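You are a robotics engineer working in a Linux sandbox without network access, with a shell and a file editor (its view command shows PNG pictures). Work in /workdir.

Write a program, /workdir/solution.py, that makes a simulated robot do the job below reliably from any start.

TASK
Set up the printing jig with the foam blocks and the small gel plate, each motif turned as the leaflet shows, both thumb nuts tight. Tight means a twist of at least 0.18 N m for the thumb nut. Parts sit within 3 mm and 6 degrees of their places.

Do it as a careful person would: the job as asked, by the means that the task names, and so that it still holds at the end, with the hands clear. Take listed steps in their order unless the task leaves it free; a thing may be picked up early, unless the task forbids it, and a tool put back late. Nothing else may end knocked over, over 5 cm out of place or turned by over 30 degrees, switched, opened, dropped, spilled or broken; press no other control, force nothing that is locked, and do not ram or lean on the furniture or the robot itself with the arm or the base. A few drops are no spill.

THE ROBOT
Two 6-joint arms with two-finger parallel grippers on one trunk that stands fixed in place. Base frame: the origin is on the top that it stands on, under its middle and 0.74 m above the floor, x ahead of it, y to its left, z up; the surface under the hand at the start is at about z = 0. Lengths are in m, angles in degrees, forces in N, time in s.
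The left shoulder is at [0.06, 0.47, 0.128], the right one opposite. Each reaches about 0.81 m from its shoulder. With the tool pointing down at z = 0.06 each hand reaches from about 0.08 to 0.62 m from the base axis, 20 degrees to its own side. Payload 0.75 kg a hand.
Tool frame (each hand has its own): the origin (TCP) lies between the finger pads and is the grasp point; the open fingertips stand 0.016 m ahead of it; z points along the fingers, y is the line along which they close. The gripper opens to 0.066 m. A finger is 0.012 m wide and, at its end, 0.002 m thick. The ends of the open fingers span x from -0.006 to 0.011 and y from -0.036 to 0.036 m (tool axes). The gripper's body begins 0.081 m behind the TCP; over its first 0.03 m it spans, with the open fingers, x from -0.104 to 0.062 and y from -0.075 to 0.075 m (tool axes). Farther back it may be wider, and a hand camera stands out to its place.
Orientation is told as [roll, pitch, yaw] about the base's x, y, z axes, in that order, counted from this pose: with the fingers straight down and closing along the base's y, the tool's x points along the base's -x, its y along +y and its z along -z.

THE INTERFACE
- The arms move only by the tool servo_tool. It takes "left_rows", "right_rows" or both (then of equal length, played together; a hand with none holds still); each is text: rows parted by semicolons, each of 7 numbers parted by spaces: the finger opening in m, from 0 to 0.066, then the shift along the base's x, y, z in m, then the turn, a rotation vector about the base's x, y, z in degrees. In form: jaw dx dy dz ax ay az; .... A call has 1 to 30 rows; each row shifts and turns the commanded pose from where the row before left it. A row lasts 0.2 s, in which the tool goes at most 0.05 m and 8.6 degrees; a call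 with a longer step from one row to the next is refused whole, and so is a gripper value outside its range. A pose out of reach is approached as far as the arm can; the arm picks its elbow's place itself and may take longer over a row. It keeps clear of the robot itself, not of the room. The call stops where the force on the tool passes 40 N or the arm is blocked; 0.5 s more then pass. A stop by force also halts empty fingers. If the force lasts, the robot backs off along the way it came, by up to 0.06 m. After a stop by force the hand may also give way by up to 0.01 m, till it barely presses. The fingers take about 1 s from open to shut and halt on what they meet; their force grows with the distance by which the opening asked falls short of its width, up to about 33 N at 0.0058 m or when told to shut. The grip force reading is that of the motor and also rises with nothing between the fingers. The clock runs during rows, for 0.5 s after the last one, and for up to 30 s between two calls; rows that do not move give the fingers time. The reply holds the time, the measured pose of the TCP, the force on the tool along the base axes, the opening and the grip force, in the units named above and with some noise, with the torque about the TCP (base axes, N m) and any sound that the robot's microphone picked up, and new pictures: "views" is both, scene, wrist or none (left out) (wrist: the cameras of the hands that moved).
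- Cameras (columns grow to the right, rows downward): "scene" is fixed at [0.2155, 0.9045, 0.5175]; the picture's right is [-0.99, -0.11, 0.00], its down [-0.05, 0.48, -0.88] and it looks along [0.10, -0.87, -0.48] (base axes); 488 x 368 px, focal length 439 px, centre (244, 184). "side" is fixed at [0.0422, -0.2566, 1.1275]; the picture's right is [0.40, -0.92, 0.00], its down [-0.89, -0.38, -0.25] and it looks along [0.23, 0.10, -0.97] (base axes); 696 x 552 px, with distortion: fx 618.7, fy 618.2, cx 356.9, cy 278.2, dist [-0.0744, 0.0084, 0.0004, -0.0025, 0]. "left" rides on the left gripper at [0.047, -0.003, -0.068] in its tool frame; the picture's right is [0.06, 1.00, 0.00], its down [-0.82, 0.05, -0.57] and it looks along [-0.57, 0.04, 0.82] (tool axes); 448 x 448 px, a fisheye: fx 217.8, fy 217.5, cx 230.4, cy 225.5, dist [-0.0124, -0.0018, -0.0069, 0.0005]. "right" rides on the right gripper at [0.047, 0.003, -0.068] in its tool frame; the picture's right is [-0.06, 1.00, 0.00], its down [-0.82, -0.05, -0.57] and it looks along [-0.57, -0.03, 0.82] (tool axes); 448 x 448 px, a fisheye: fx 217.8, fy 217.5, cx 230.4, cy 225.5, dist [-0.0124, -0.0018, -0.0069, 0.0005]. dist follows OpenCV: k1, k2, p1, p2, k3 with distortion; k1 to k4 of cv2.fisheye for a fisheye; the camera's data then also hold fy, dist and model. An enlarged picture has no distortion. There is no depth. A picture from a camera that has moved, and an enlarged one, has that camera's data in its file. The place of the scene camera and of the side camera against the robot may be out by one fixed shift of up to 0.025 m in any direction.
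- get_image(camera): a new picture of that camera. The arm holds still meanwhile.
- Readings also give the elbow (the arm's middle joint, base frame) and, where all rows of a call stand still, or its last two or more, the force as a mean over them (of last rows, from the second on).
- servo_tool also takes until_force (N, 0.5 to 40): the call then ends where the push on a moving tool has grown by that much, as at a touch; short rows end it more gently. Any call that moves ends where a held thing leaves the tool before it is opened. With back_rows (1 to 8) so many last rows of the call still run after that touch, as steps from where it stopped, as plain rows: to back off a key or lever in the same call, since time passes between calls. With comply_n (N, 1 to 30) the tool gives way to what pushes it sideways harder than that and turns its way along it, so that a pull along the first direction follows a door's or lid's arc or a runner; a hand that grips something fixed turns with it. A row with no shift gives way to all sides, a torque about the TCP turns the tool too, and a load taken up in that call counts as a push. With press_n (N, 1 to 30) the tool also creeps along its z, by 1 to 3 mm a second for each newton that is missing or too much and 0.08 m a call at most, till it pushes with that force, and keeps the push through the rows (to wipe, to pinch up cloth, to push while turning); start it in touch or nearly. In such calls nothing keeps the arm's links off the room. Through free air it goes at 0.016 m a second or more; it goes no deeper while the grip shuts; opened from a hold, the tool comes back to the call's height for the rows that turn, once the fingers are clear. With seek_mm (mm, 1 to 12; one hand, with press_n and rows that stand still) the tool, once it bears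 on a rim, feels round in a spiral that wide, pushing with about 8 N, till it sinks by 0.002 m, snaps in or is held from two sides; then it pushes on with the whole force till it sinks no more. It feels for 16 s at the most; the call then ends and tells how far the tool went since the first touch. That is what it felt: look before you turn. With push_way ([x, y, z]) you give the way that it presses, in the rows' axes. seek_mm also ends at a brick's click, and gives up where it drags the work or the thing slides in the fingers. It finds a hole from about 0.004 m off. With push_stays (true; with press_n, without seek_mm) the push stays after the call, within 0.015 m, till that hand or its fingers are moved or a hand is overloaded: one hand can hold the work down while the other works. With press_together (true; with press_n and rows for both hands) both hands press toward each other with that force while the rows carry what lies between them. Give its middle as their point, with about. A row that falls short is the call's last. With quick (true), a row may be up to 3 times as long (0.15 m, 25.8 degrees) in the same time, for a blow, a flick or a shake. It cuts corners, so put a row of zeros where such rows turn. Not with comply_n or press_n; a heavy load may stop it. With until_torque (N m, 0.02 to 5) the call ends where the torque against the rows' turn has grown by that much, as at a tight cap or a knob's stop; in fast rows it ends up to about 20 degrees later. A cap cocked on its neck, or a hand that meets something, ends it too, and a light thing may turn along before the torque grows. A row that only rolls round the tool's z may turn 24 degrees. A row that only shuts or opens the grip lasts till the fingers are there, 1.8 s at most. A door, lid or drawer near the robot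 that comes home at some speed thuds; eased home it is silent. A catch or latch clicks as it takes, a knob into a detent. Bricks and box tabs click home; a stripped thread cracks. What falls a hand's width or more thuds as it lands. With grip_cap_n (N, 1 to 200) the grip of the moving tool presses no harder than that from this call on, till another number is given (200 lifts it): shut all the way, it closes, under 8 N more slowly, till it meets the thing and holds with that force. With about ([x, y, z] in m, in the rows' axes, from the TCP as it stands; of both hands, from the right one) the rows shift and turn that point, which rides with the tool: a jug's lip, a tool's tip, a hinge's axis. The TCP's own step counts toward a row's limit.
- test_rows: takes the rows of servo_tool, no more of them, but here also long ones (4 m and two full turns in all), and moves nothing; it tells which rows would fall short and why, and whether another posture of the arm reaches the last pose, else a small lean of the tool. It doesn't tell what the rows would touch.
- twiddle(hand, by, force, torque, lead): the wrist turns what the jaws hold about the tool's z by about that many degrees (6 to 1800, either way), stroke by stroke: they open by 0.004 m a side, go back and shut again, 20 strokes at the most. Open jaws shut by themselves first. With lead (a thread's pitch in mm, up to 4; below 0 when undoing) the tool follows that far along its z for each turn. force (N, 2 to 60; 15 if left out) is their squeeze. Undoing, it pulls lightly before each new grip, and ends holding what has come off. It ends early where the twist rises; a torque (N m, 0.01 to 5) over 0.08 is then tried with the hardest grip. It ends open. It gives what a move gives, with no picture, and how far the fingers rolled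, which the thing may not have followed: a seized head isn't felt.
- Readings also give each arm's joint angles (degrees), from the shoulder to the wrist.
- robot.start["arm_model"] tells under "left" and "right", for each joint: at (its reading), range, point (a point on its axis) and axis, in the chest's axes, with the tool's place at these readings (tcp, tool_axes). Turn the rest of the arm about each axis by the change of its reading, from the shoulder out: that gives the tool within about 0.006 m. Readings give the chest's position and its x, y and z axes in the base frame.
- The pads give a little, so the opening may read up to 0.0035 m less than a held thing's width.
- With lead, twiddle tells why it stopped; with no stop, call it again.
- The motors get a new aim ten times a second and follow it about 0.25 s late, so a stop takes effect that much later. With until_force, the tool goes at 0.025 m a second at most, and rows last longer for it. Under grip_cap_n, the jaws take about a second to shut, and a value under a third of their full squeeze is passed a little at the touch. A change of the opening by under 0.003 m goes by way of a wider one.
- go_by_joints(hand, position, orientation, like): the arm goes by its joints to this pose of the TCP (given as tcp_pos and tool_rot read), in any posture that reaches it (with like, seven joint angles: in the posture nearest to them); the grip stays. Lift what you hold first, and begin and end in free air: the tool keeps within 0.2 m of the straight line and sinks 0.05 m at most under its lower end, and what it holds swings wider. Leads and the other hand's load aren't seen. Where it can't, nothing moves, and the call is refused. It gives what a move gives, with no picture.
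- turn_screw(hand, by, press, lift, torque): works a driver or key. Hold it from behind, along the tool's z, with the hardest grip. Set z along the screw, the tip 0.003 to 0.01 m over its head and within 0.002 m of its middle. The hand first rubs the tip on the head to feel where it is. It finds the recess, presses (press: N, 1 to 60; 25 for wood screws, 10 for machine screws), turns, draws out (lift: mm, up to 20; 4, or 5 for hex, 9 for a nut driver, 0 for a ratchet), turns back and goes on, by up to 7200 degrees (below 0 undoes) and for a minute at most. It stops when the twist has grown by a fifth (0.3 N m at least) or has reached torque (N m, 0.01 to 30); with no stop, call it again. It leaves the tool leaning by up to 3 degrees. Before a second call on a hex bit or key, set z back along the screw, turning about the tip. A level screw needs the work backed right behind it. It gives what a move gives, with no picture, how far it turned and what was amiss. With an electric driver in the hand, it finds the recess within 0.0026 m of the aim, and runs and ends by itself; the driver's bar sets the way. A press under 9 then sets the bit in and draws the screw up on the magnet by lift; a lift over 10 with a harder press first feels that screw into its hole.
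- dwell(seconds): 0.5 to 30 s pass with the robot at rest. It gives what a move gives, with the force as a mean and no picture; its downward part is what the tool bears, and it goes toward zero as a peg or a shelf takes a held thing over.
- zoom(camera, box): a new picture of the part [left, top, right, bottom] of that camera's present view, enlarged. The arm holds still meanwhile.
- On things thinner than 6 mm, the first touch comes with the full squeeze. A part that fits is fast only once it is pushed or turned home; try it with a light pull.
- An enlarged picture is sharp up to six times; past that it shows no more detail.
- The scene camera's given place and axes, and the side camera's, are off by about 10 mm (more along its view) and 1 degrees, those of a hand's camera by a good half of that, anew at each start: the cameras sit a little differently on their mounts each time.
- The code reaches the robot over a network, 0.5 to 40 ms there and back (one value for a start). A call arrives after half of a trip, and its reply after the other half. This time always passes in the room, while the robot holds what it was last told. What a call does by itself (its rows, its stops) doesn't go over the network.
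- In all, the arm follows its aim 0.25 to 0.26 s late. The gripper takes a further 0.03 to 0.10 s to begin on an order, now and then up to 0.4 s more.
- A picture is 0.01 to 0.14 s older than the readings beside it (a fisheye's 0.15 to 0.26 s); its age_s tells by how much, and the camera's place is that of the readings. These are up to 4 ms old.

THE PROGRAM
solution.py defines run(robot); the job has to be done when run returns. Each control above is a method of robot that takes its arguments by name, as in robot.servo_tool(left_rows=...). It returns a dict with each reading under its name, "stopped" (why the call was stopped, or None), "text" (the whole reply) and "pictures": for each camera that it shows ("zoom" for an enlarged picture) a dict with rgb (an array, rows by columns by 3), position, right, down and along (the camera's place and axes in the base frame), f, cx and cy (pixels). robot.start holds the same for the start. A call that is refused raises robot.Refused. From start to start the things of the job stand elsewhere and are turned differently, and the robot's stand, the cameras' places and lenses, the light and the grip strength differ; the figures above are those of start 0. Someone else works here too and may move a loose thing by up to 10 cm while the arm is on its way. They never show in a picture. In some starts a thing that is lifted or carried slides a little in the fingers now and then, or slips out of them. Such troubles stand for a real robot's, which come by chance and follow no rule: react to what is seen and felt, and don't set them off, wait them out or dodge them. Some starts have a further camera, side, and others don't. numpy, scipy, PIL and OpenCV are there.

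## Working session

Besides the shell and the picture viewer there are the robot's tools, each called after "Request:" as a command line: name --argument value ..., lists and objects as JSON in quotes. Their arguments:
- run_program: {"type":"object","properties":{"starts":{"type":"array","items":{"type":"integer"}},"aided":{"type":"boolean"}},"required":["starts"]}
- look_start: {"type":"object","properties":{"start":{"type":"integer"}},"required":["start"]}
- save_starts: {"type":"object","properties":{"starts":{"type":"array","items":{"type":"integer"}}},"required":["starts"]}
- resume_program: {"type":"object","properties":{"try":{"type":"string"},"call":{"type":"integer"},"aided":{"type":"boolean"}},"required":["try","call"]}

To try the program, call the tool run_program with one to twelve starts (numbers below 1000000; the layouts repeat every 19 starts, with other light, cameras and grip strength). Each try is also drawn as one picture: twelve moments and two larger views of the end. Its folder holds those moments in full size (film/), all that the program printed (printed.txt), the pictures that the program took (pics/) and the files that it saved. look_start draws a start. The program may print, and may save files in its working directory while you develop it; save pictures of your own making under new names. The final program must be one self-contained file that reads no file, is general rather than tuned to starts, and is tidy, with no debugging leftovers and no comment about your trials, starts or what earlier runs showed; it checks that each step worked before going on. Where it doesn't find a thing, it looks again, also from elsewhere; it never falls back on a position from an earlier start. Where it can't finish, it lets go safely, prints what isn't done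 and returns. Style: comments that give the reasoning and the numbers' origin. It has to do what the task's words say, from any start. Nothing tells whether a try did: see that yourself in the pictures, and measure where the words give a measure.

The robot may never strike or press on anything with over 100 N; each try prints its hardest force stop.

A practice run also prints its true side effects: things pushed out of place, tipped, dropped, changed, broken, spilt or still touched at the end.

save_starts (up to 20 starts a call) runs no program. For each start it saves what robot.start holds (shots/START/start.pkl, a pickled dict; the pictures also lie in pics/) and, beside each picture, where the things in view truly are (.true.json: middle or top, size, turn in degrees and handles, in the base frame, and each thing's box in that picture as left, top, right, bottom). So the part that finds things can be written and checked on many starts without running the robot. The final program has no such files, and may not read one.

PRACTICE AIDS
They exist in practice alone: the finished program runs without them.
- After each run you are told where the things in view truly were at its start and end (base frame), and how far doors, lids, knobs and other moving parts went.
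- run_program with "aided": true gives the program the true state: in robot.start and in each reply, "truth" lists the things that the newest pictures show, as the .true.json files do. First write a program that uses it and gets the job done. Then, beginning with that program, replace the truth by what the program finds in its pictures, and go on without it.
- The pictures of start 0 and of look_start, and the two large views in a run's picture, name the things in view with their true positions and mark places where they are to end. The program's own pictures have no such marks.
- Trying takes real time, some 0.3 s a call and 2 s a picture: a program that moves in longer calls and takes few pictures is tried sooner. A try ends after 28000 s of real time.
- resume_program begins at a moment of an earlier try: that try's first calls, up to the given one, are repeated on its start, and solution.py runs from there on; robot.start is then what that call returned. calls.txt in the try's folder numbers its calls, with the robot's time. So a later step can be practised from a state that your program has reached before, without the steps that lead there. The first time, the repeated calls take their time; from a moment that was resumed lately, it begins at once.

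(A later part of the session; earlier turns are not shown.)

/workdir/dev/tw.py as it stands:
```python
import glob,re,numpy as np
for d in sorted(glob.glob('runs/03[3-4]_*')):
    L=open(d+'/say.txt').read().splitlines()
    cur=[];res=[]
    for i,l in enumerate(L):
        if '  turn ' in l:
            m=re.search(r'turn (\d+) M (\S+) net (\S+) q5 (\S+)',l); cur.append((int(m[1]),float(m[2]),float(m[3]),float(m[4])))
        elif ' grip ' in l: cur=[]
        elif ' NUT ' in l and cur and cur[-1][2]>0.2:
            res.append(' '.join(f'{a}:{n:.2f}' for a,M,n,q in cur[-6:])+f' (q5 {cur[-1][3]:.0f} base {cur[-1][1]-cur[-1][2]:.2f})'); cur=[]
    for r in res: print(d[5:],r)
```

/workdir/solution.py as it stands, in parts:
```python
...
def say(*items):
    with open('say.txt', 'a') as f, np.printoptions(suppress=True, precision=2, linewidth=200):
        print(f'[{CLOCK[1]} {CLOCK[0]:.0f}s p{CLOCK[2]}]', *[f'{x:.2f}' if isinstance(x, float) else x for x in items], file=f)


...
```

Request:
run_program --starts '[81,82,83,84,85,86,87,88,89,90,91,92]'

```text
start 81: the program ran to its end; ended at 1192 s after 692 calls; force stops 0; side effects: none; picture: runs/041_start81/film.png
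truly, at the start (base frame, m): printing jig middle [0.364, -0.048, 0.025], turned -90.0 degrees; pink heart block middle [0.355, 0.484, 0.011], turned 107.0 degrees; green tree block middle [0.222, 0.059, 0.017], turned -144.0 degrees; yellow house block middle [0.275, 0.244, 0.017], turned 175.0 degrees; blue fish block middle [0.496, 0.216, 0.017], turned 160.0 degrees; purple moon block middle [0.419, 0.174, 0.017], turned 143.0 degrees; orange boat block middle [0.51, 0.315, 0.017], turned -128.0 degrees; black lock bar middle [0.383, 0.367, 0.016], turned -93.0 degrees; small gel plate middle [0.383, 0.29, 0.017], turned -87.0 degrees; red paper frame middle [0.249, -0.306, 0.023], turned 109.0 degrees; thumb nut middle [0.492, -0.269, 0.014], turned -56.0 degrees; thumb nut middle [0.359, -0.501, 0.014], turned 160.0 degrees; white work board middle [0.473, -0.048, 0.007], turned -90.0 degrees; leaflet middle [0.622, -0.048, 0.139], turned -90.0 degrees
truly, at the end (base frame, m): printing jig middle [0.363, -0.051, 0.025], turned -91.0 degrees; pink heart block middle [0.394, 0.007, 0.029], turned -91.0 degrees; green tree block middle [0.393, -0.033, 0.029], turned -91.0 degrees; yellow house block middle [0.354, 0.007, 0.029], turned -91.0 degrees; blue fish block middle [0.353, -0.032, 0.029], turned -91.0 degrees; purple moon block middle [0.314, 0.008, 0.029], turned -91.0 degrees; orange boat block middle [0.313, -0.031, 0.029], turned -91.0 degrees; black lock bar middle [0.354, 0.035, 0.028], turned 89.0 degrees; small gel plate middle [0.351, -0.109, 0.029], turned 89.0 degrees; red paper frame middle [0.363, -0.051, 0.041], turned -91.0 degrees; thumb nut middle [0.436, 0.028, 0.044], turned -7.0 degrees; thumb nut middle [0.433, -0.132, 0.044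], turned -42.0 degrees; folded teal t-shirt middle [0.292, 0.686, 0.03], turned -89.0 degrees; folded teal t-shirt middle [0.298, 0.692, 0.01], turned -91.0 degrees; pink t-shirt middle [0.509, 0.702, 0.033]

start 82: the program ran to its end; ended at 1224 s after 708 calls; force stops 0; side effects: none; picture: runs/041_start82/film.png
truly, at the start (base frame, m): printing jig middle [0.364, -0.048, 0.025], turned -90.0 degrees; pink heart block middle [0.42, 0.462, 0.011], turned -64.0 degrees; green tree block middle [0.321, 0.276, 0.017], turned 178.0 degrees; yellow house block middle [0.241, 0.274, 0.017], turned 31.0 degrees; blue fish block middle [0.218, 0.029, 0.017], turned 28.0 degrees; purple moon block middle [0.223, 0.185, 0.017], turned -115.0 degrees; orange boat block middle [0.365, 0.199, 0.017], turned -72.0 degrees; black lock bar middle [0.275, 0.379, 0.016], turned -111.0 degrees; small gel plate middle [0.514, 0.307, 0.017], turned -72.0 degrees; red paper frame middle [0.384, -0.31, 0.027], turned -90.0 degrees; thumb nut middle [0.515, -0.468, 0.014], turned 144.0 degrees; thumb nut middle [0.276, -0.449, 0.014], turned -122.0 degrees; white work board middle [0.473, -0.048, 0.007], turned -90.0 degrees; leaflet middle [0.622, -0.048, 0.139], turned -90.0 degrees
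truly, at the end (base frame, m): printing jig middle [0.364, -0.051, 0.025], turned -91.0 degrees; pink heart block middle [0.395, 0.007, 0.029], turned -91.0 degrees; green tree block middle [0.394, -0.033, 0.029], turned -91.0 degrees; yellow house block middle [0.355, 0.007, 0.029], turned -91.0 degrees; blue fish block middle [0.354, -0.032, 0.029], turned -91.0 degrees; purple moon block middle [0.315, 0.008, 0.029], turned -91.0 degrees; orange boat block middle [0.314, -0.031, 0.029], turned -91.0 degrees; black lock bar middle [0.354, 0.035, 0.028], turned 89.0 degrees; small gel plate middle [0.352, -0.109, 0.029], turned 89.0 degrees; red paper frame middle [0.364, -0.052, 0.041], turned -91.0 degrees; thumb nut middle [0.438, 0.028, 0.044], turned 131.0 degrees; thumb nut middle [0.435, -0.132, 0.044], turned 54.0 degrees; folded teal t-shirt middle [0.292, 0.686, 0.03], turned -89.0 degrees; folded teal t-shirt middle [0.298, 0.691, 0.01], turned -91.0 degrees; pink t-shirt middle [0.509, 0.702, 0.033]

start 83: the program ran to its end; ended at 1089 s after 594 calls; force stops 0; side effects: none; picture: runs/041_start83/film.png
truly, at the start (base frame, m): printing jig middle [0.336, -0.048, 0.025], turned -78.0 degrees; pink heart block middle [0.254, 0.275, 0.017], turned 14.0 degrees; green tree block middle [0.418, 0.127, 0.017], turned -82.0 degrees; yellow house block middle [0.474, 0.479, 0.011], turned 80.0 degrees; blue fish block middle [0.32, 0.31, 0.017], turned -52.0 degrees; purple moon block middle [0.204, 0.14, 0.017], turned -146.0 degrees; orange boat block middle [0.508, 0.205, 0.017], turned -141.0 degrees; black lock bar middle [0.321, 0.219, 0.016], turned 87.0 degrees; small gel plate middle [0.504, 0.354, 0.017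], turned -165.0 degrees; red paper frame middle [0.353, -0.326, 0.023], turned -170.0 degrees; thumb nut middle [0.501, -0.549, 0.008], turned -26.0 degrees; thumb nut middle [0.516, -0.458, 0.014], turned -28.0 degrees; white work board middle [0.473, -0.048, 0.007], turned -90.0 degrees; leaflet middle [0.622, -0.048, 0.139], turned -90.0 degrees
truly, at the end (base frame, m): printing jig middle [0.336, -0.049, 0.025], turned -79.0 degrees; pink heart block middle [0.354, 0.014, 0.029], turned -79.0 degrees; green tree block middle [0.362, -0.025, 0.029], turned -79.0 degrees; yellow house block middle [0.315, 0.006, 0.029], turned -79.0 degrees; blue fish block middle [0.323, -0.033, 0.029], turned -79.0 degrees; purple moon block middle [0.275, -0.002, 0.029], turned -79.0 degrees; orange boat block middle [0.283, -0.041, 0.029], turned -79.0 degrees; black lock bar middle [0.309, 0.033, 0.028], turned -79.0 degrees; small gel plate middle [0.337, -0.108, 0.029], turned 101.0 degrees; red paper frame middle [0.337, -0.049, 0.041], turned -79.0 degrees; thumb nut middle [0.392, 0.043, 0.044], turned 2.0 degrees; thumb nut middle [0.423, -0.114, 0.044], turned 143.0 degrees; folded teal t-shirt middle [0.292, 0.686, 0.03], turned -89.0 degrees; folded teal t-shirt middle [0.298, 0.692, 0.01], turned -91.0 degrees; pink t-shirt middle [0.509, 0.702, 0.033]

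start 84: the program ran to its end; ended at 1016 s after 567 calls; force stops 0; side effects: none; picture: runs/041_start84/film.png
truly, at the start (base frame, m): printing jig middle [0.288, -0.058, 0.025], turned 98.0 degrees; pink heart block middle [0.511, 0.289, 0.017], turned 113.0 degrees; green tree block middle [0.207, 0.227, 0.017], turned 97.0 degrees; yellow house block middle [0.413, 0.194, 0.017], turned -143.0 degrees; blue fish block middle [0.321, 0.217, 0.017], turned -93.0 degrees; purple moon block middle [0.242, 0.291, 0.017], turned 173.0 degrees; orange boat block middle [0.442, -0.104, 0.017], turned -6.0 degrees; black lock bar middle [0.268, 0.423, 0.015], turned 115.0 degrees; small gel plate middle [0.457, 0.367, 0.017], turned 78.0 degrees; red paper frame middle [0.384, -0.31, 0.027], turned -90.0 degrees; thumb nut middle [0.249, -0.276, 0.014], turned -26.0 degrees; thumb nut middle [0.448, -0.451, 0.014], turned -22.0 degrees; white work board middle [0.473, -0.048, 0.007], turned -90.0 degrees; leaflet middle [0.622, -0.048, 0.139], turned -90.0 degrees
truly, at the end (base frame, m): printing jig middle [0.287, -0.058, 0.025], turned 98.0 degrees; pink heart block middle [0.267, -0.12, 0.029], turned 98.0 degrees; green tree block middle [0.261, -0.081, 0.029], turned 98.0 degrees; yellow house block middle [0.306, -0.114, 0.029], turned 98.0 degrees; blue fish block middle [0.3, -0.075, 0.029], turned 98.0 degrees; purple moon block middle [0.346, -0.108, 0.029], turned 98.0 degrees; orange boat block middle [0.34, -0.069, 0.029], turned 98.0 degrees; black lock bar middle [0.311, -0.141, 0.028], turned 98.0 degrees; small gel plate middle [0.29, 0.001, 0.029], turned 98.0 degrees; red paper frame middle [0.288, -0.058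, 0.041], turned 98.0 degrees; thumb nut middle [0.227, -0.148, 0.044], turned 164.0 degrees; thumb nut middle [0.205, 0.011, 0.044], turned 176.0 degrees; folded teal t-shirt middle [0.292, 0.686, 0.03], turned -89.0 degrees; folded teal t-shirt middle [0.298, 0.692, 0.01], turned -91.0 degrees; pink t-shirt middle [0.509, 0.702, 0.033]

start 85: the program ran to its end; ended at 1139 s after 628 calls; force stops 0; side effects: none; picture: runs/041_start85/film.png
truly, at the start (base frame, m): printing jig middle [0.211, -0.068, 0.025], turned -17.0 degrees; pink heart block middle [0.426, 0.073, 0.017], turned -166.0 degrees; green tree block middle [0.165, 0.123, 0.011], turned -83.0 degrees; yellow house block middle [0.308, 0.165, 0.017], turned 144.0 degrees; blue fish block middle [0.486, 0.358, 0.017], turned -14.0 degrees; purple moon block middle [0.279, 0.376, 0.017], turned 71.0 degrees; orange boat block middle [0.542, 0.208, 0.017], turned 31.0 degrees; black lock bar middle [0.478, 0.461, 0.01], turned 86.0 degrees; small gel plate middle [0.383, 0.332, 0.017], turned -71.0 degrees; red paper frame middle [0.384, -0.31, 0.027], turned -90.0 degrees; thumb nut middle [0.426, -0.161, 0.014], turned -150.0 degrees; thumb nut middle [0.305, -0.457, 0.014], turned 87.0 degrees; white work board middle [0.473, -0.048, 0.007], turned -90.0 degrees; leaflet middle [0.622, -0.048, 0.139], turned -90.0 degrees
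truly, at the end (base frame, m): printing jig middle [0.21, -0.066, 0.025], turned -17.0 degrees; pink heart block middle [0.163, -0.021, 0.029], turned -17.0 degrees; green tree block middle [0.201, -0.033, 0.029], turned -17.0 degrees; yellow house block middle [0.151, -0.06, 0.029], turned -17.0 degrees; blue fish block middle [0.19, -0.071, 0.029], turned -17.0 degrees; purple moon block middle [0.14, -0.099, 0.029], turned -17.0 degrees; orange boat block middle [0.178, -0.11, 0.029], turned -17.0 degrees; black lock bar middle [0.124, -0.053, 0.028], turned -16.0 degrees; small gel plate middle [0.263, -0.094, 0.029], turned 163.0 degrees; red paper frame middle [0.21, -0.066, 0.041], turned -17.0 degrees; thumb nut middle [0.307, -0.02, 0.044], turned 99.0 degrees; thumb nut middle [0.154, 0.026, 0.044], turned 179.0 degrees; folded teal t-shirt middle [0.292, 0.686, 0.03], turned -89.0 degrees; pink t-shirt middle [0.509, 0.702, 0.033]

start 86: the program ran to its end; ended at 1226 s after 718 calls; force stops 0; side effects: none; picture: runs/041_start86/film.png
truly, at the start (base frame, m): printing jig middle [0.364, -0.048, 0.025], turned -90.0 degrees; pink heart block middle [0.381, 0.379, 0.017], turned 114.0 degrees; green tree block middle [0.31, 0.191, 0.017], turned -148.0 degrees; yellow house block middle [0.208, -0.007, 0.017], turned 146.0 degrees; blue fish block middle [0.484, 0.325, 0.017], turned 27.0 degrees; purple moon block middle [0.294, 0.392, 0.017], turned 15.0 degrees; orange boat block middle [0.512, 0.202, 0.017], turned 163.0 degrees; black lock bar middle [0.236, 0.27, 0.016], turned -153.0 degrees; small gel plate middle [0.383, 0.29, 0.017], turned -87.0 degrees; red paper frame middle [0.339, -0.527, 0.018],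 turned -18.0 degrees; thumb nut middle [0.222, -0.366, 0.014], turned 89.0 degrees; thumb nut middle [0.235, -0.295, 0.014], turned 40.0 degrees; white work board middle [0.473, -0.048, 0.007], turned -90.0 degrees; leaflet middle [0.622, -0.048, 0.139], turned -90.0 degrees
truly, at the end (base frame, m): printing jig middle [0.366, -0.049, 0.025], turned -91.0 degrees; pink heart block middle [0.397, 0.008, 0.029], turned -91.0 degrees; green tree block middle [0.396, -0.031, 0.029], turned -91.0 degrees; yellow house block middle [0.357, 0.009, 0.029], turned -91.0 degrees; blue fish block middle [0.356, -0.031, 0.029], turned -91.0 degrees; purple moon block middle [0.316, 0.009, 0.029], turned -91.0 degrees; orange boat block middle [0.316, -0.031, 0.029], turned -91.0 degrees; black lock bar middle [0.357, 0.037, 0.028], turned 89.0 degrees; small gel plate middle [0.355, -0.107, 0.029], turned 89.0 degrees; red paper frame middle [0.367, -0.048, 0.041], turned -91.0 degrees; thumb nut middle [0.437, -0.13, 0.044], turned 68.0 degrees; thumb nut middle [0.439, 0.03, 0.044], turned 12.0 degrees; folded teal t-shirt middle [0.292, 0.686, 0.03], turned -89.0 degrees; pink t-shirt middle [0.509, 0.702, 0.033]

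start 87: the program ran to its end; ended at 1025 s after 568 calls; force stops 0; side effects: none; picture: runs/041_start87/film.png
truly, at the start (base frame, m): printing jig middle [0.293, -0.067, 0.025], turned -1.0 degrees; pink heart block middle [0.328, 0.262, 0.017], turned -126.0 degrees; green tree block middle [0.261, 0.308, 0.017], turned 33.0 degrees; yellow house block middle [0.522, 0.319, 0.017], turned 59.0 degrees; blue fish block middle [0.463, 0.127, 0.017], turned 3.0 degrees; purple moon block middle [0.444, 0.433, 0.014], turned 73.0 degrees; orange boat block middle [0.453, -0.107, 0.017], turned 56.0 degrees; black lock bar middle [0.249, 0.165, 0.016], turned 125.0 degrees; small gel plate middle [0.324, 0.074, 0.017], turned -85.0 degrees; red paper frame middle [0.384, -0.31, 0.027], turned -90.0 degrees; thumb nut middle [0.274, -0.449, 0.014], turned -16.0 degrees; thumb nut middle [0.486, -0.557, 0.008], turned -44.0 degrees; white work board middle [0.473, -0.048, 0.007], turned -90.0 degrees; leaflet middle [0.622, -0.048, 0.139], turned -90.0 degrees
truly, at the end (base frame, m): printing jig middle [0.293, -0.069, 0.025], turned -1.0 degrees; pink heart block middle [0.236, -0.038, 0.029], turned -1.0 degrees; green tree block middle [0.275, -0.039, 0.029], turned -1.0 degrees; yellow house block middle [0.235, -0.079, 0.029], turned 0.0 degrees; blue fish block middle [0.274, -0.079, 0.029], turned 0.0 degrees; purple moon block middle [0.234, -0.119, 0.029], turned 0.0 degrees; orange boat block middle [0.274, -0.12, 0.029], turned -1.0 degrees; black lock bar middle [0.206, -0.079, 0.028], turned 179.0 degrees; small gel plate middle [0.351, -0.08, 0.029], turned -1.0 degrees; red paper frame middle [0.292, -0.07,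 0.041], turned -1.0 degrees; thumb nut middle [0.374, 0.002, 0.044], turned 137.0 degrees; thumb nut middle [0.214, 0.005, 0.044], turned 67.0 degrees; folded teal t-shirt middle [0.292, 0.686, 0.03], turned -89.0 degrees; pink t-shirt middle [0.509, 0.702, 0.033]

start 88: the program ran to its end; ended at 1052 s after 581 calls; force stops 0; side effects: none; picture: runs/041_start88/film.png
truly, at the start (base frame, m): printing jig middle [0.249, 0.011, 0.025], turned 7.0 degrees; pink heart block middle [0.341, 0.226, 0.017], turned 85.0 degrees; green tree block middle [0.225, 0.37, 0.017], turned 75.0 degrees; yellow house block middle [0.192, 0.287, 0.017], turned -166.0 degrees; blue fish block middle [0.159, 0.222, 0.017], turned 127.0 degrees; purple moon block middle [0.389, 0.482, 0.014], turned 6.0 degrees; orange boat block middle [0.295, 0.478, 0.015], turned 57.0 degrees; black lock bar middle [0.357, 0.15, 0.016], turned -88.0 degrees; small gel plate middle [0.38, 0.335, 0.017], turned -78.0 degrees; red paper frame middle [0.179, -0.252, 0.019], turned -141.0 degrees; thumb nut middle [0.474, -0.412, 0.014], turned -39.0 degrees; thumb nut middle [0.454, -0.273, 0.014], turned 109.0 degrees; white work board middle [0.423, 0.002, 0.007], turned -90.0 degrees; leaflet middle [0.572, 0.002, 0.139], turned -90.0 degrees
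truly, at the end (base frame, m): printing jig middle [0.248, 0.01, 0.025], turned 9.0 degrees; pink heart block middle [0.186, 0.03, 0.029], turned 9.0 degrees; green tree block middle [0.225, 0.036, 0.029], turned 9.0 degrees; yellow house block middle [0.192, -0.009, 0.029], turned 9.0 degrees; blue fish block middle [0.231, -0.003, 0.029], turned 9.0 degrees; purple moon block middle [0.198, -0.049, 0.029], turned 9.0 degrees; orange boat block middle [0.237, -0.043, 0.029], turned 9.0 degrees; black lock bar middle [0.164, -0.015, 0.028], turned 9.0 degrees; small gel plate middle [0.307, 0.007, 0.029], turned 9.0 degrees; red paper frame middle [0.248, 0.011, 0.041], turned 9.0 degrees; thumb nut middle [0.316, 0.093, 0.044], turned -140.0 degrees; thumb nut middle [0.158, 0.069, 0.044], turned 150.0 degrees; folded teal t-shirt middle [0.242, 0.736, 0.03], turned -89.0 degrees; folded teal t-shirt middle [0.248, 0.742, 0.01], turned -91.0 degrees; pink t-shirt middle [0.459, 0.752, 0.033]

start 89: the program ran to its end; ended at 1096 s after 612 calls; force stops 0; side effects: none; picture: runs/041_start89/film.png
truly, at the start (base frame, m): printing jig middle [0.314, 0.002, 0.025], turned -90.0 degrees; pink heart block middle [0.31, 0.34, 0.017], turned 97.0 degrees; green tree block middle [0.228, 0.259, 0.017], turned 53.0 degrees; yellow house block middle [0.338, 0.262, 0.017], turned -175.0 degrees; blue fish block middle [0.172, 0.141, 0.017], turned 90.0 degrees; purple moon block middle [0.164, 0.06, 0.017], turned -68.0 degrees; orange boat block middle [0.195, 0.367, 0.017], turned -176.0 degrees; black lock bar middle [0.457, 0.463, 0.016], turned -168.0 degrees; small gel plate middle [0.304, 0.496, 0.015], turned -22.0 degrees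; red paper frame middle [0.201, -0.273, 0.023], turned -145.0 degrees; thumb nut middle [0.43, -0.434, 0.014], turned -152.0 degrees; thumb nut middle [0.466, -0.341, 0.014], turned -90.0 degrees; white work board middle [0.423, 0.002, 0.007], turned -90.0 degrees; leaflet middle [0.572, 0.002, 0.139], turned -90.0 degrees
truly, at the end (base frame, m): printing jig middle [0.314, 0.002, 0.025], turned -90.0 degrees; pink heart block middle [0.343, 0.06, 0.029], turned -90.0 degrees; green tree block middle [0.343, 0.021, 0.029], turned -90.0 degrees; yellow house block middle [0.304, 0.06, 0.029], turned -90.0 degrees; blue fish block middle [0.304, 0.021, 0.029], turned -90.0 degrees; purple moon block middle [0.263, 0.06, 0.029], turned -90.0 degrees; orange boat block middle [0.264, 0.021, 0.029], turned -90.0 degrees; black lock bar middle [0.304, 0.088, 0.028], turned 90.0 degrees; small gel plate middle [0.303, -0.056, 0.029], turned 90.0 degrees; red paper frame middle [0.315, 0.003, 0.041], turned -90.0 degrees; thumb nut middle [0.386, -0.078, 0.044], turned -178.0 degrees; thumb nut middle [0.386, 0.082, 0.044], turned 107.0 degrees; folded teal t-shirt middle [0.242, 0.736, 0.03], turned -89.0 degrees; folded teal t-shirt middle [0.248, 0.742, 0.01], turned -91.0 degrees; pink t-shirt middle [0.459, 0.752, 0.033]

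start 90: the program ran to its end; ended at 1189 s after 679 calls; force stops 0; side effects: none; picture: runs/041_start90/film.png
truly, at the start (base frame, m): printing jig middle [0.388, -0.001, 0.025], turned -71.0 degrees; pink heart block middle [0.42, 0.404, 0.017], turned 125.0 degrees; green tree block middle [0.219, 0.095, 0.017], turned 56.0 degrees; yellow house block middle [0.226, -0.023, 0.017], turned 85.0 degrees; blue fish block middle [0.362, 0.314, 0.017], turned -24.0 degrees; purple moon block middle [0.235, 0.308, 0.017], turned -103.0 degrees; orange boat block middle [0.225, 0.23, 0.017], turned 119.0 degrees; black lock bar middle [0.298, 0.349, 0.016], turned 177.0 degrees; small gel plate middle [0.385, 0.508, 0.014], turned 41.0 degrees; red paper frame middle [0.384, -0.26, 0.027], turned -90.0 degrees; thumb nut middle [0.557, -0.244, 0.014], turned 60.0 degrees; thumb nut middle [0.255, -0.41, 0.014], turned 11.0 degrees; white work board middle [0.473, 0.002, 0.007], turned -90.0 degrees; leaflet middle [0.622, 0.002, 0.139], turned -90.0 degrees
truly, at the end (base frame, m): printing jig middle [0.388, -0.002, 0.025], turned -71.0 degrees; pink heart block middle [0.397, 0.063, 0.029], turned -71.0 degrees; green tree block middle [0.41, 0.025, 0.029], turned -71.0 degrees; yellow house block middle [0.359, 0.05, 0.029], turned -71.0 degrees; blue fish block middle [0.372, 0.012, 0.029], turned -71.0 degrees; purple moon block middle [0.321, 0.037, 0.029], turned -71.0 degrees; orange boat block middle [0.335, -0.001, 0.029], turned -71.0 degrees; black lock bar middle [0.35, 0.076, 0.028], turned 109.0 degrees; small gel plate middle [0.396, -0.061, 0.029], turned -71.0 degrees; red paper frame middle [0.388, 0.0, 0.041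], turned -71.0 degrees; thumb nut middle [0.429, 0.098, 0.044], turned 110.0 degrees; thumb nut middle [0.482, -0.054, 0.044], turned -42.0 degrees; folded teal t-shirt middle [0.292, 0.736, 0.03], turned -89.0 degrees; folded teal t-shirt middle [0.298, 0.741, 0.01], turned -91.0 degrees; pink t-shirt middle [0.509, 0.752, 0.033]

start 91: the program ran to its end; ended at 1120 s after 624 calls; force stops 0; side effects: none; picture: runs/041_start91/film.png
truly, at the start (base frame, m): printing jig middle [0.314, 0.002, 0.025], turned -90.0 degrees; pink heart block middle [0.413, 0.252, 0.017], turned -86.0 degrees; green tree block middle [0.437, 0.364, 0.017], turned -32.0 degrees; yellow house block middle [0.188, 0.193, 0.017], turned -153.0 degrees; blue fish block middle [0.413, 0.177, 0.017], turned 3.0 degrees; purple moon block middle [0.483, 0.261, 0.017], turned 80.0 degrees; orange boat block middle [0.333, 0.177, 0.017], turned -88.0 degrees; black lock bar middle [0.275, 0.451, 0.016], turned 73.0 degrees; small gel plate middle [0.267, 0.327, 0.017], turned -96.0 degrees; red paper frame middle [0.196, -0.276, 0.023], turned -12.0 degrees; thumb nut middle [0.408, -0.186, 0.014], turned -174.0 degrees; thumb nut middle [0.417, -0.44, 0.014], turned 8.0 degrees; white work board middle [0.423, 0.002, 0.007], turned -90.0 degrees; leaflet middle [0.572, 0.002, 0.139], turned -90.0 degrees
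truly, at the end (base frame, m): printing jig middle [0.315, 0.001, 0.025], turned -90.0 degrees; pink heart block middle [0.344, 0.059, 0.029], turned -90.0 degrees; green tree block middle [0.344, 0.02, 0.029], turned -90.0 degrees; yellow house block middle [0.304, 0.059, 0.029], turned -90.0 degrees; blue fish block middle [0.304, 0.02, 0.029], turned -90.0 degrees; purple moon block middle [0.265, 0.059, 0.029], turned -90.0 degrees; orange boat block middle [0.265, 0.02, 0.029], turned -90.0 degrees; black lock bar middle [0.304, 0.087, 0.028], turned -90.0 degrees; small gel plate middle [0.304, -0.057, 0.029], turned 90.0 degrees; red paper frame middle [0.315, 0.001, 0.041], turned -90.0 degrees; thumb nut middle [0.386, 0.082, 0.044], turned 108.0 degrees; thumb nut middle [0.387, -0.078, 0.044], turned -93.0 degrees; folded teal t-shirt middle [0.242, 0.736, 0.03], turned -89.0 degrees; folded teal t-shirt middle [0.248, 0.741, 0.01], turned -91.0 degrees; pink t-shirt middle [0.459, 0.752, 0.033]

start 92: the program ran to its end; ended at 1295 s after 723 calls; force stops 0; side effects: none; picture: runs/041_start92/film.png
truly, at the start (base frame, m): printing jig middle [0.364, -0.048, 0.025], turned -90.0 degrees; pink heart block middle [0.484, 0.355, 0.017], turned 122.0 degrees; green tree block middle [0.211, 0.092, 0.017], turned 156.0 degrees; yellow house block middle [0.377, 0.153, 0.017], turned -178.0 degrees; blue fish block middle [0.228, 0.026, 0.017], turned 132.0 degrees; purple moon block middle [0.396, 0.325, 0.017], turned -34.0 degrees; orange boat block middle [0.521, 0.286, 0.017], turned 31.0 degrees; black lock bar middle [0.379, 0.39, 0.016], turned 81.0 degrees; small gel plate middle [0.264, 0.314, 0.017], turned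 93.0 degrees; red paper frame middle [0.384, -0.31, 0.027], turned -90.0 degrees; thumb nut middle [0.479, -0.528, 0.012], turned 1.0 degrees; thumb nut middle [0.405, -0.556, 0.008], turned -99.0 degrees; white work board middle [0.473, -0.048, 0.007], turned -90.0 degrees; leaflet middle [0.622, -0.048, 0.139], turned -90.0 degrees
truly, at the end (base frame, m): printing jig middle [0.364, -0.05, 0.025], turned -91.0 degrees; pink heart block middle [0.394, 0.008, 0.029], turned -91.0 degrees; green tree block middle [0.394, -0.032, 0.029], turned -91.0 degrees; yellow house block middle [0.355, 0.008, 0.029], turned -91.0 degrees; blue fish block middle [0.354, -0.031, 0.029], turned -91.0 degrees; purple moon block middle [0.314, 0.009, 0.029], turned -91.0 degrees; orange boat block middle [0.314, -0.031, 0.029], turned -91.0 degrees; black lock bar middle [0.355, 0.036, 0.028], turned -91.0 degrees; small gel plate middle [0.352, -0.108, 0.029], turned -91.0 degrees; red paper frame middle [0.364, -0.05, 0.041], turned -91.0 degrees; thumb nut middle [0.437, 0.029, 0.044], turned -26.0 degrees; thumb nut middle [0.434, -0.131, 0.044], turned 68.0 degrees; folded teal t-shirt middle [0.292, 0.686, 0.03], turned -89.0 degrees
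```

```bash
cd /workdir && cp solution.py dev/solution_041.py && cat > dev/summ.sh <<'E'
#!/bin/sh
for d in runs/$1_*; do echo "== $d $(cat $d/printed.txt)"; grep -h -E 'SETBACK|HEARD|STOPPED|raking|righting|review found' $d/say.txt | cut -c1-150; echo -n "   hangs $(grep -c HANG $d/say.txt) wiggles $(grep -c wiggle $d/say.txt) placed $(grep -c PLACED $d/say.txt) pulls: "; grep -h ' pull ' $d/say.txt | awk '{printf "%s ", $5}'; echo; done
E
chmod +x dev/summ.sh; dev/summ.sh 041; sed -i "s/03\[3-4\]_\*/041_*/" dev/tw.py; python3 dev/tw.py
```

```text
== runs/041_start81 
[69 179s p28] review found bar [376.19 367.79  24.81] 0.86 [373.7  368.69  23.61]
[85 205s p31] review found moon [408.9  173.31  23.73] 0.85 [410.97 174.87  26.  ]
[112 260s p36] review found gel [374.43 289.62  21.17] 0.64 [373.17 290.37  22.42]
[118 271s p36] STOPPED stopped in row 16 (left hand): the held thing left the tool; the commanded pose is now the measured one
[118 271s p36] SETBACK stopped in row 16 (left hand): the held thing left the tool; the commanded pose is now the measured one
[175 368s p47] review found gel [376.15 290.89  20.08] 0.62 [374.43 289.62  21.17]
   hangs 1 wiggles 3 placed 9 pulls: 0.46 -0.04 
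== runs/041_start82 
[50 140s p23] review found bar [280.31 369.21  31.71] 0.84 [273.67 375.37  26.67]
[50 140s p23] review found house [239.58 271.32  24.78] 0.84 [240.93 271.22  23.52]
[97 228s p33] review found bar [272.52 377.25  25.25] 0.81 [280.31 369.21  31.71]
[424 802s p71] STOPPED stopped in row 3 (right hand): the held thing left the tool; the commanded pose is now the measured one
[424 802s p71] SETBACK stopped in row 3 (right hand): the held thing left the tool; the commanded pose is now the measured one
   hangs 3 wiggles 0 placed 9 pulls: -0.06 0.10 
== runs/041_start83 
[64 165s p26] review found fish [320.3  309.66  26.39] 0.83 [319.72 309.43  25.39]
[79 190s p29] review found bar [319.65 218.14  26.77] 0.84 [321.15 220.15  27.58]
   hangs 3 wiggles 0 placed 9 pulls: 0.56 0.33 
== runs/041_start84 
[50 140s p23] review found moon [242.47 290.51  27.41] 0.84 [242.2  289.13  25.54]
[82 192s p29] review found moon [240.45 291.69  25.18] 0.86 [242.47 290.51  27.41]
   hangs 1 wiggles 0 placed 9 pulls: 1.08 1.23 
== runs/041_start85 
[84 211s p30] review found bar [485.19 452.4   24.49] 0.86 [488.11 459.89  22.97]
[84 211s p30] review found gel [390.39 331.71  20.29] 0.67 [394.36 329.64  18.79]
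[130 298s p39] review found gel [391.   331.57  22.3 ] 0.60 [390.39 331.71  20.29]
   hangs 1 wiggles 0 placed 10 pulls: 4.57 5.60 3.07 0.24 
== runs/041_start86 
[50 140s p23] review found bar [232.98 270.2   27.59] 0.86 [231.37 269.67  26.41]
[64 164s p26] review found gel [377.45 291.94  22.09] 0.63 [376.36 289.54  23.34]
[81 198s p29] review found gel [379.49 290.03  22.45] 0.63 [377.45 291.94  22.09]
[126 285s p38] review found bar [233.59 271.96  29.69] 0.85 [232.98 270.2   27.59]
   hangs 1 wiggles 1 placed 9 pulls: 0.58 0.15 
== runs/041_start87 
[154 334s p44] review found gel [320.62  76.4   22.41] 0.63 [325.25  74.8   17.2 ]
   hangs 1 wiggles 1 placed 10 pulls: 0.09 0.19 
== runs/041_start88 
[50 143s p23] review found gel [374.24 335.88  21.8 ] 0.60 [376.85 335.18  11.8 ]
[50 143s p23] review found house [190.22 287.24  24.54] 0.80 [189.49 288.61  23.29]
[52 148s p24] review found heart [338.31 225.57  25.24] 0.76 [337.62 226.05  24.16]
[52 148s p24] review found house [189.09 288.65  24.68] 0.86 [190.22 287.24  24.54]
[54 152s p25] review found heart [338.45 225.92  25.48] 0.79 [338.31 225.57  25.24]
[54 152s p25] review found house [188.84 289.2   24.16] 0.86 [189.09 288.65  24.68]
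[68 175s p28] review found bar [353.37 149.55  24.74] 0.87 [350.63 148.78  27.67]
[82 197s p31] review found house [190.82 290.02  24.34] 0.84 [188.84 289.2   24.16]
   hangs 1 wiggles 0 placed 9 pulls: 0.39 1.49 
== runs/041_start89 
[65 172s p26] review found house [339.94 263.15  26.13] 0.83 [338.75 260.42  24.3 ]
[80 200s p29] review found moon [170.42  62.45  28.01] 0.78 [168.51  60.99  24.35]
   hangs 2 wiggles 0 placed 9 pulls: 0.23 0.11 
== runs/041_start90 
[65 170s p26] review found gel [378.67 510.78  15.45] 0.68 [376.35 511.29  11.55]
[112 248s p35] review found bar [287.17 349.35  29.7 ] 0.84 [293.37 349.89  24.65]
[134 285s p39] review found bar [291.48 337.27  27.73] 0.81 [287.17 349.35  29.7 ]
   hangs 2 wiggles 0 placed 10 pulls: 0.26 0.48 
== runs/041_start91 
[65 170s p26] review found fish [416.44 171.83  27.38] 0.85 [413.72 174.09  25.34]
[65 170s p26] review found moon [486.32 258.1   28.64] 0.85 [486.92 255.17  26.79]
[80 198s p29] review found boat [335.94 172.87  29.01] 0.79 [333.29 173.83  25.89]
   hangs 3 wiggles 0 placed 9 pulls: 0.31 0.11 
== runs/041_start92 
[64 167s p26] review found bar [383.2  390.47  25.2 ] 0.86 [383.29 391.54  22.61]
[64 167s p26] review found boat [525.95 284.69  23.34] 0.73 [524.58 286.53  24.77]
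[124 284s p38] review found bar [384.33 390.66  24.  ] 0.85 [383.2  390.47  25.2 ]
[381 715s p62] plan righting ('right', np.float64(89.95064932734893), 75, 4) 86.59 -35 [ 302.87 -240.     21.98]
[392 740s p64] plan righting ('right', np.float64(89.95064932734893), 0, 4) 35.00 0 [ 300. -240.   22.]
[442 843s p75] plan righting ('right', np.float64(85.63573591772318), 5, 4) 46.29 0 [ 300. -240.   22.]
[445 857s p76] plan righting ('right', np.float64(71.58473612105686), 5, 4) 48.64 0 [ 300. -240.   22.]
   hangs 1 wiggles 0 placed 9 pulls: 0.71 1.61 6.61 0.04 
041_start81 168:0.03 240:0.23 244:0.25 248:0.24 252:0.30 (q5 85 base 0.10)
041_start81 48:0.14 52:0.11 80:0.47 (q5 -6 base 0.08)
041_start82 168:0.01 216:0.16 220:0.21 224:0.28 228:0.29 (q5 62 base 0.12)
041_start82 24:0.19 28:0.21 32:0.28 36:0.31 (q5 -41 base 0.09)
041_start83 168:0.02 240:0.21 244:0.31 248:0.34 (q5 80 base 0.08)
041_start83 168:-0.01 288:0.27 292:0.28 (q5 126 base 0.12)
041_start84 168:0.04 216:0.09 244:0.33 248:0.39 (q5 79 base 0.12)
041_start84 168:-0.05 240:0.19 244:0.24 248:0.38 (q5 81 base 0.11)
041_start85 144:0.12 148:0.15 152:0.18 156:0.25 160:0.35 (q5 -5 base 0.11)
041_start85 24:0.39 28:0.38 (q5 -141 base 0.11)
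041_start86 52:0.20 56:0.18 60:0.26 64:0.24 68:0.28 72:0.35 (q5 -96 base 0.09)
041_start86 28:0.12 32:0.16 36:0.25 40:0.21 44:0.28 48:0.30 (q5 -30 base 0.06)
041_start87 168:-0.01 288:0.11 292:0.15 296:0.26 300:0.30 (q5 134 base 0.12)
041_start87 168:-0.01 240:0.29 244:0.27 (q5 74 base 0.12)
041_start88 168:-0.04 240:0.16 268:0.34 272:0.26 (q5 103 base 0.11)
041_start88 48:0.28 52:0.27 (q5 -122 base 0.10)
041_start89 124:0.10 128:0.16 132:0.16 136:0.20 140:0.28 144:0.28 (q5 -23 base 0.12)
041_start89 144:0.19 148:0.25 152:0.27 (q5 -14 base 0.11)
041_start90 48:0.33 52:0.43 (q5 -25 base 0.05)
041_start90 168:0.01 264:0.28 268:0.25 (q5 102 base 0.09)
041_start91 168:0.10 172:0.11 200:0.44 204:0.44 (q5 37 base 0.10)
041_start91 48:0.08 76:0.33 80:0.42 (q5 -84 base 0.11)
041_start92 168:0.03 240:0.23 244:0.22 248:0.28 252:0.31 (q5 84 base 0.10)
041_start92 48:0.27 52:0.34 (q5 -25 base 0.07)
```

```bash
cd /workdir; ls; wc -l src/*; cat build.py; cat src/10_geom.py src/15_setback.py; cat src/90_main.py
```

```text
build.py
dev
log.sh
pics
res.sh
runs
shots
solution.py
src
src_old_025
src_old_028
src_old_029
src_old_031
src_old_033
src_old_034
start0
    93 src/10_geom.py
    13 src/15_setback.py
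   184 src/20_shapes.py
   227 src/30_vision.py
   227 src/40_arm.py
   133 src/50_parts.py
    34 src/55_calib.py
   118 src/60_scene.py
   245 src/65_plan.py
   279 src/70_moves.py
   391 src/75_fitting.py
    18 src/90_main.py
  1962 total
"""build.py [final | main.py]: joins src/*.py into solution.py"""
import glob,sys,re
arg=sys.argv[1] if len(sys.argv)>1 else None
files=sorted(glob.glob('/workdir/src/[0-8]*.py'))
files+=[arg] if arg and arg!='final' else sorted(glob.glob('/workdir/src/9*.py'))
text=''.join(open(f).read() for f in files)
if arg=='final':
    text=''.join(l for l in text.splitlines(True) if '#DBG' not in l)
else:
    text+='\n\n'+open('/workdir/dev/dbg.py').read()
compile(text,'solution.py','exec')
open('/workdir/solution.py','w').write(text);print(len(text.splitlines()),'lines')
import copy
from contextlib import suppress
from itertools import islice, product

import cv2
import numpy as np
from scipy.optimize import least_squares
from scipy.spatial.transform import Rotation

MM = 1e-3
DEG = np.pi / 180
UP = np.array([0.0, 0.0, 1.0])


# ---------------------------------------------------------------- rigid motions

def pose(R=None, p=(0, 0, 0)):
    T = np.eye(4)
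    if R is not None:
        T[:3, :3] = R
    T[:3, 3] = p
    return T


def shift(x=0.0, y=0.0, z=0.0):
    return pose(None, (x, y, z))


def raised(T, height):
    return shift(z=height) @ T


def rx(a):
    c, s = np.cos(a), np.sin(a)
    return np.array([[1, 0, 0], [0, c, -s], [0, s, c]])


def ry(a):
    c, s = np.cos(a), np.sin(a)
    return np.array([[c, 0, s], [0, 1, 0], [-s, 0, c]])


def rz(a):
    c, s = np.cos(a), np.sin(a)
    return np.array([[c, -s, 0], [s, c, 0], [0, 0, 1]])


def inv(T):
    R = T[:3, :3].T
    return pose(R, -R @ T[:3, 3])


def apply(T, P):
    return np.asarray(P) @ T[:3, :3].T + T[:3, 3]


def rotvec(R):
    return Rotation.from_matrix(R).as_rotvec()


def twist(x):
    """The motion with rotation vector x[:3] and shift x[3:]."""
    return pose(cv2.Rodrigues(np.asarray(x[:3], float))[0], x[3:6])


def untwist(T):
    return np.r_[rotvec(T[:3, :3]), T[:3, 3]]


def blend(A, B, s):
    """The pose at share s of the straight way from A to B."""
    return A @ twist(s * untwist(inv(A) @ B))


def yaw_of(T):
    return np.arctan2(T[1, 0], T[0, 0])


def tilt_of(T):
    return np.arccos(np.clip(T[2, 2], -1, 1))


def flat(x, y, z, yaw):
    return pose(rz(yaw), (x, y, z))


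def wrap(a, period=2 * np.pi):
    return (a + period / 2) % period - period / 2


def unit(v):
    return v / (np.linalg.norm(v, axis=-1, keepdims=True) + 1e-12)



class Setback(Exception):
    """A step didn't work out; the caller looks again and tries anew."""


class Lost(Setback):
    """A search of the whole table has not found a thing."""


class Cramped(Setback):
    """The fingers have no room to grip a thing where it lies."""



def run(robot):
    job = Job(robot)
    job = Job(Counted(robot))  #DBG
    try:
        job.survey()
        for name in SEATS:
            dump(job)  #DBG
            job.fit_part(job.scene.parts[name])
    except (Setback, robot.Refused) as trouble:
        missing = [name for name in SEATS if job.scene.parts[name] not in job.scene.fitted]
        print(f'Not done: {", ".join(missing)}. Stopped at the {missing[0]}: {trouble}.')
    try:
        job.finish()
    except (Setback, robot.Refused) as trouble:
        print(f'The hands could not be parked: {trouble}.')
    say('END')  #DBG
```

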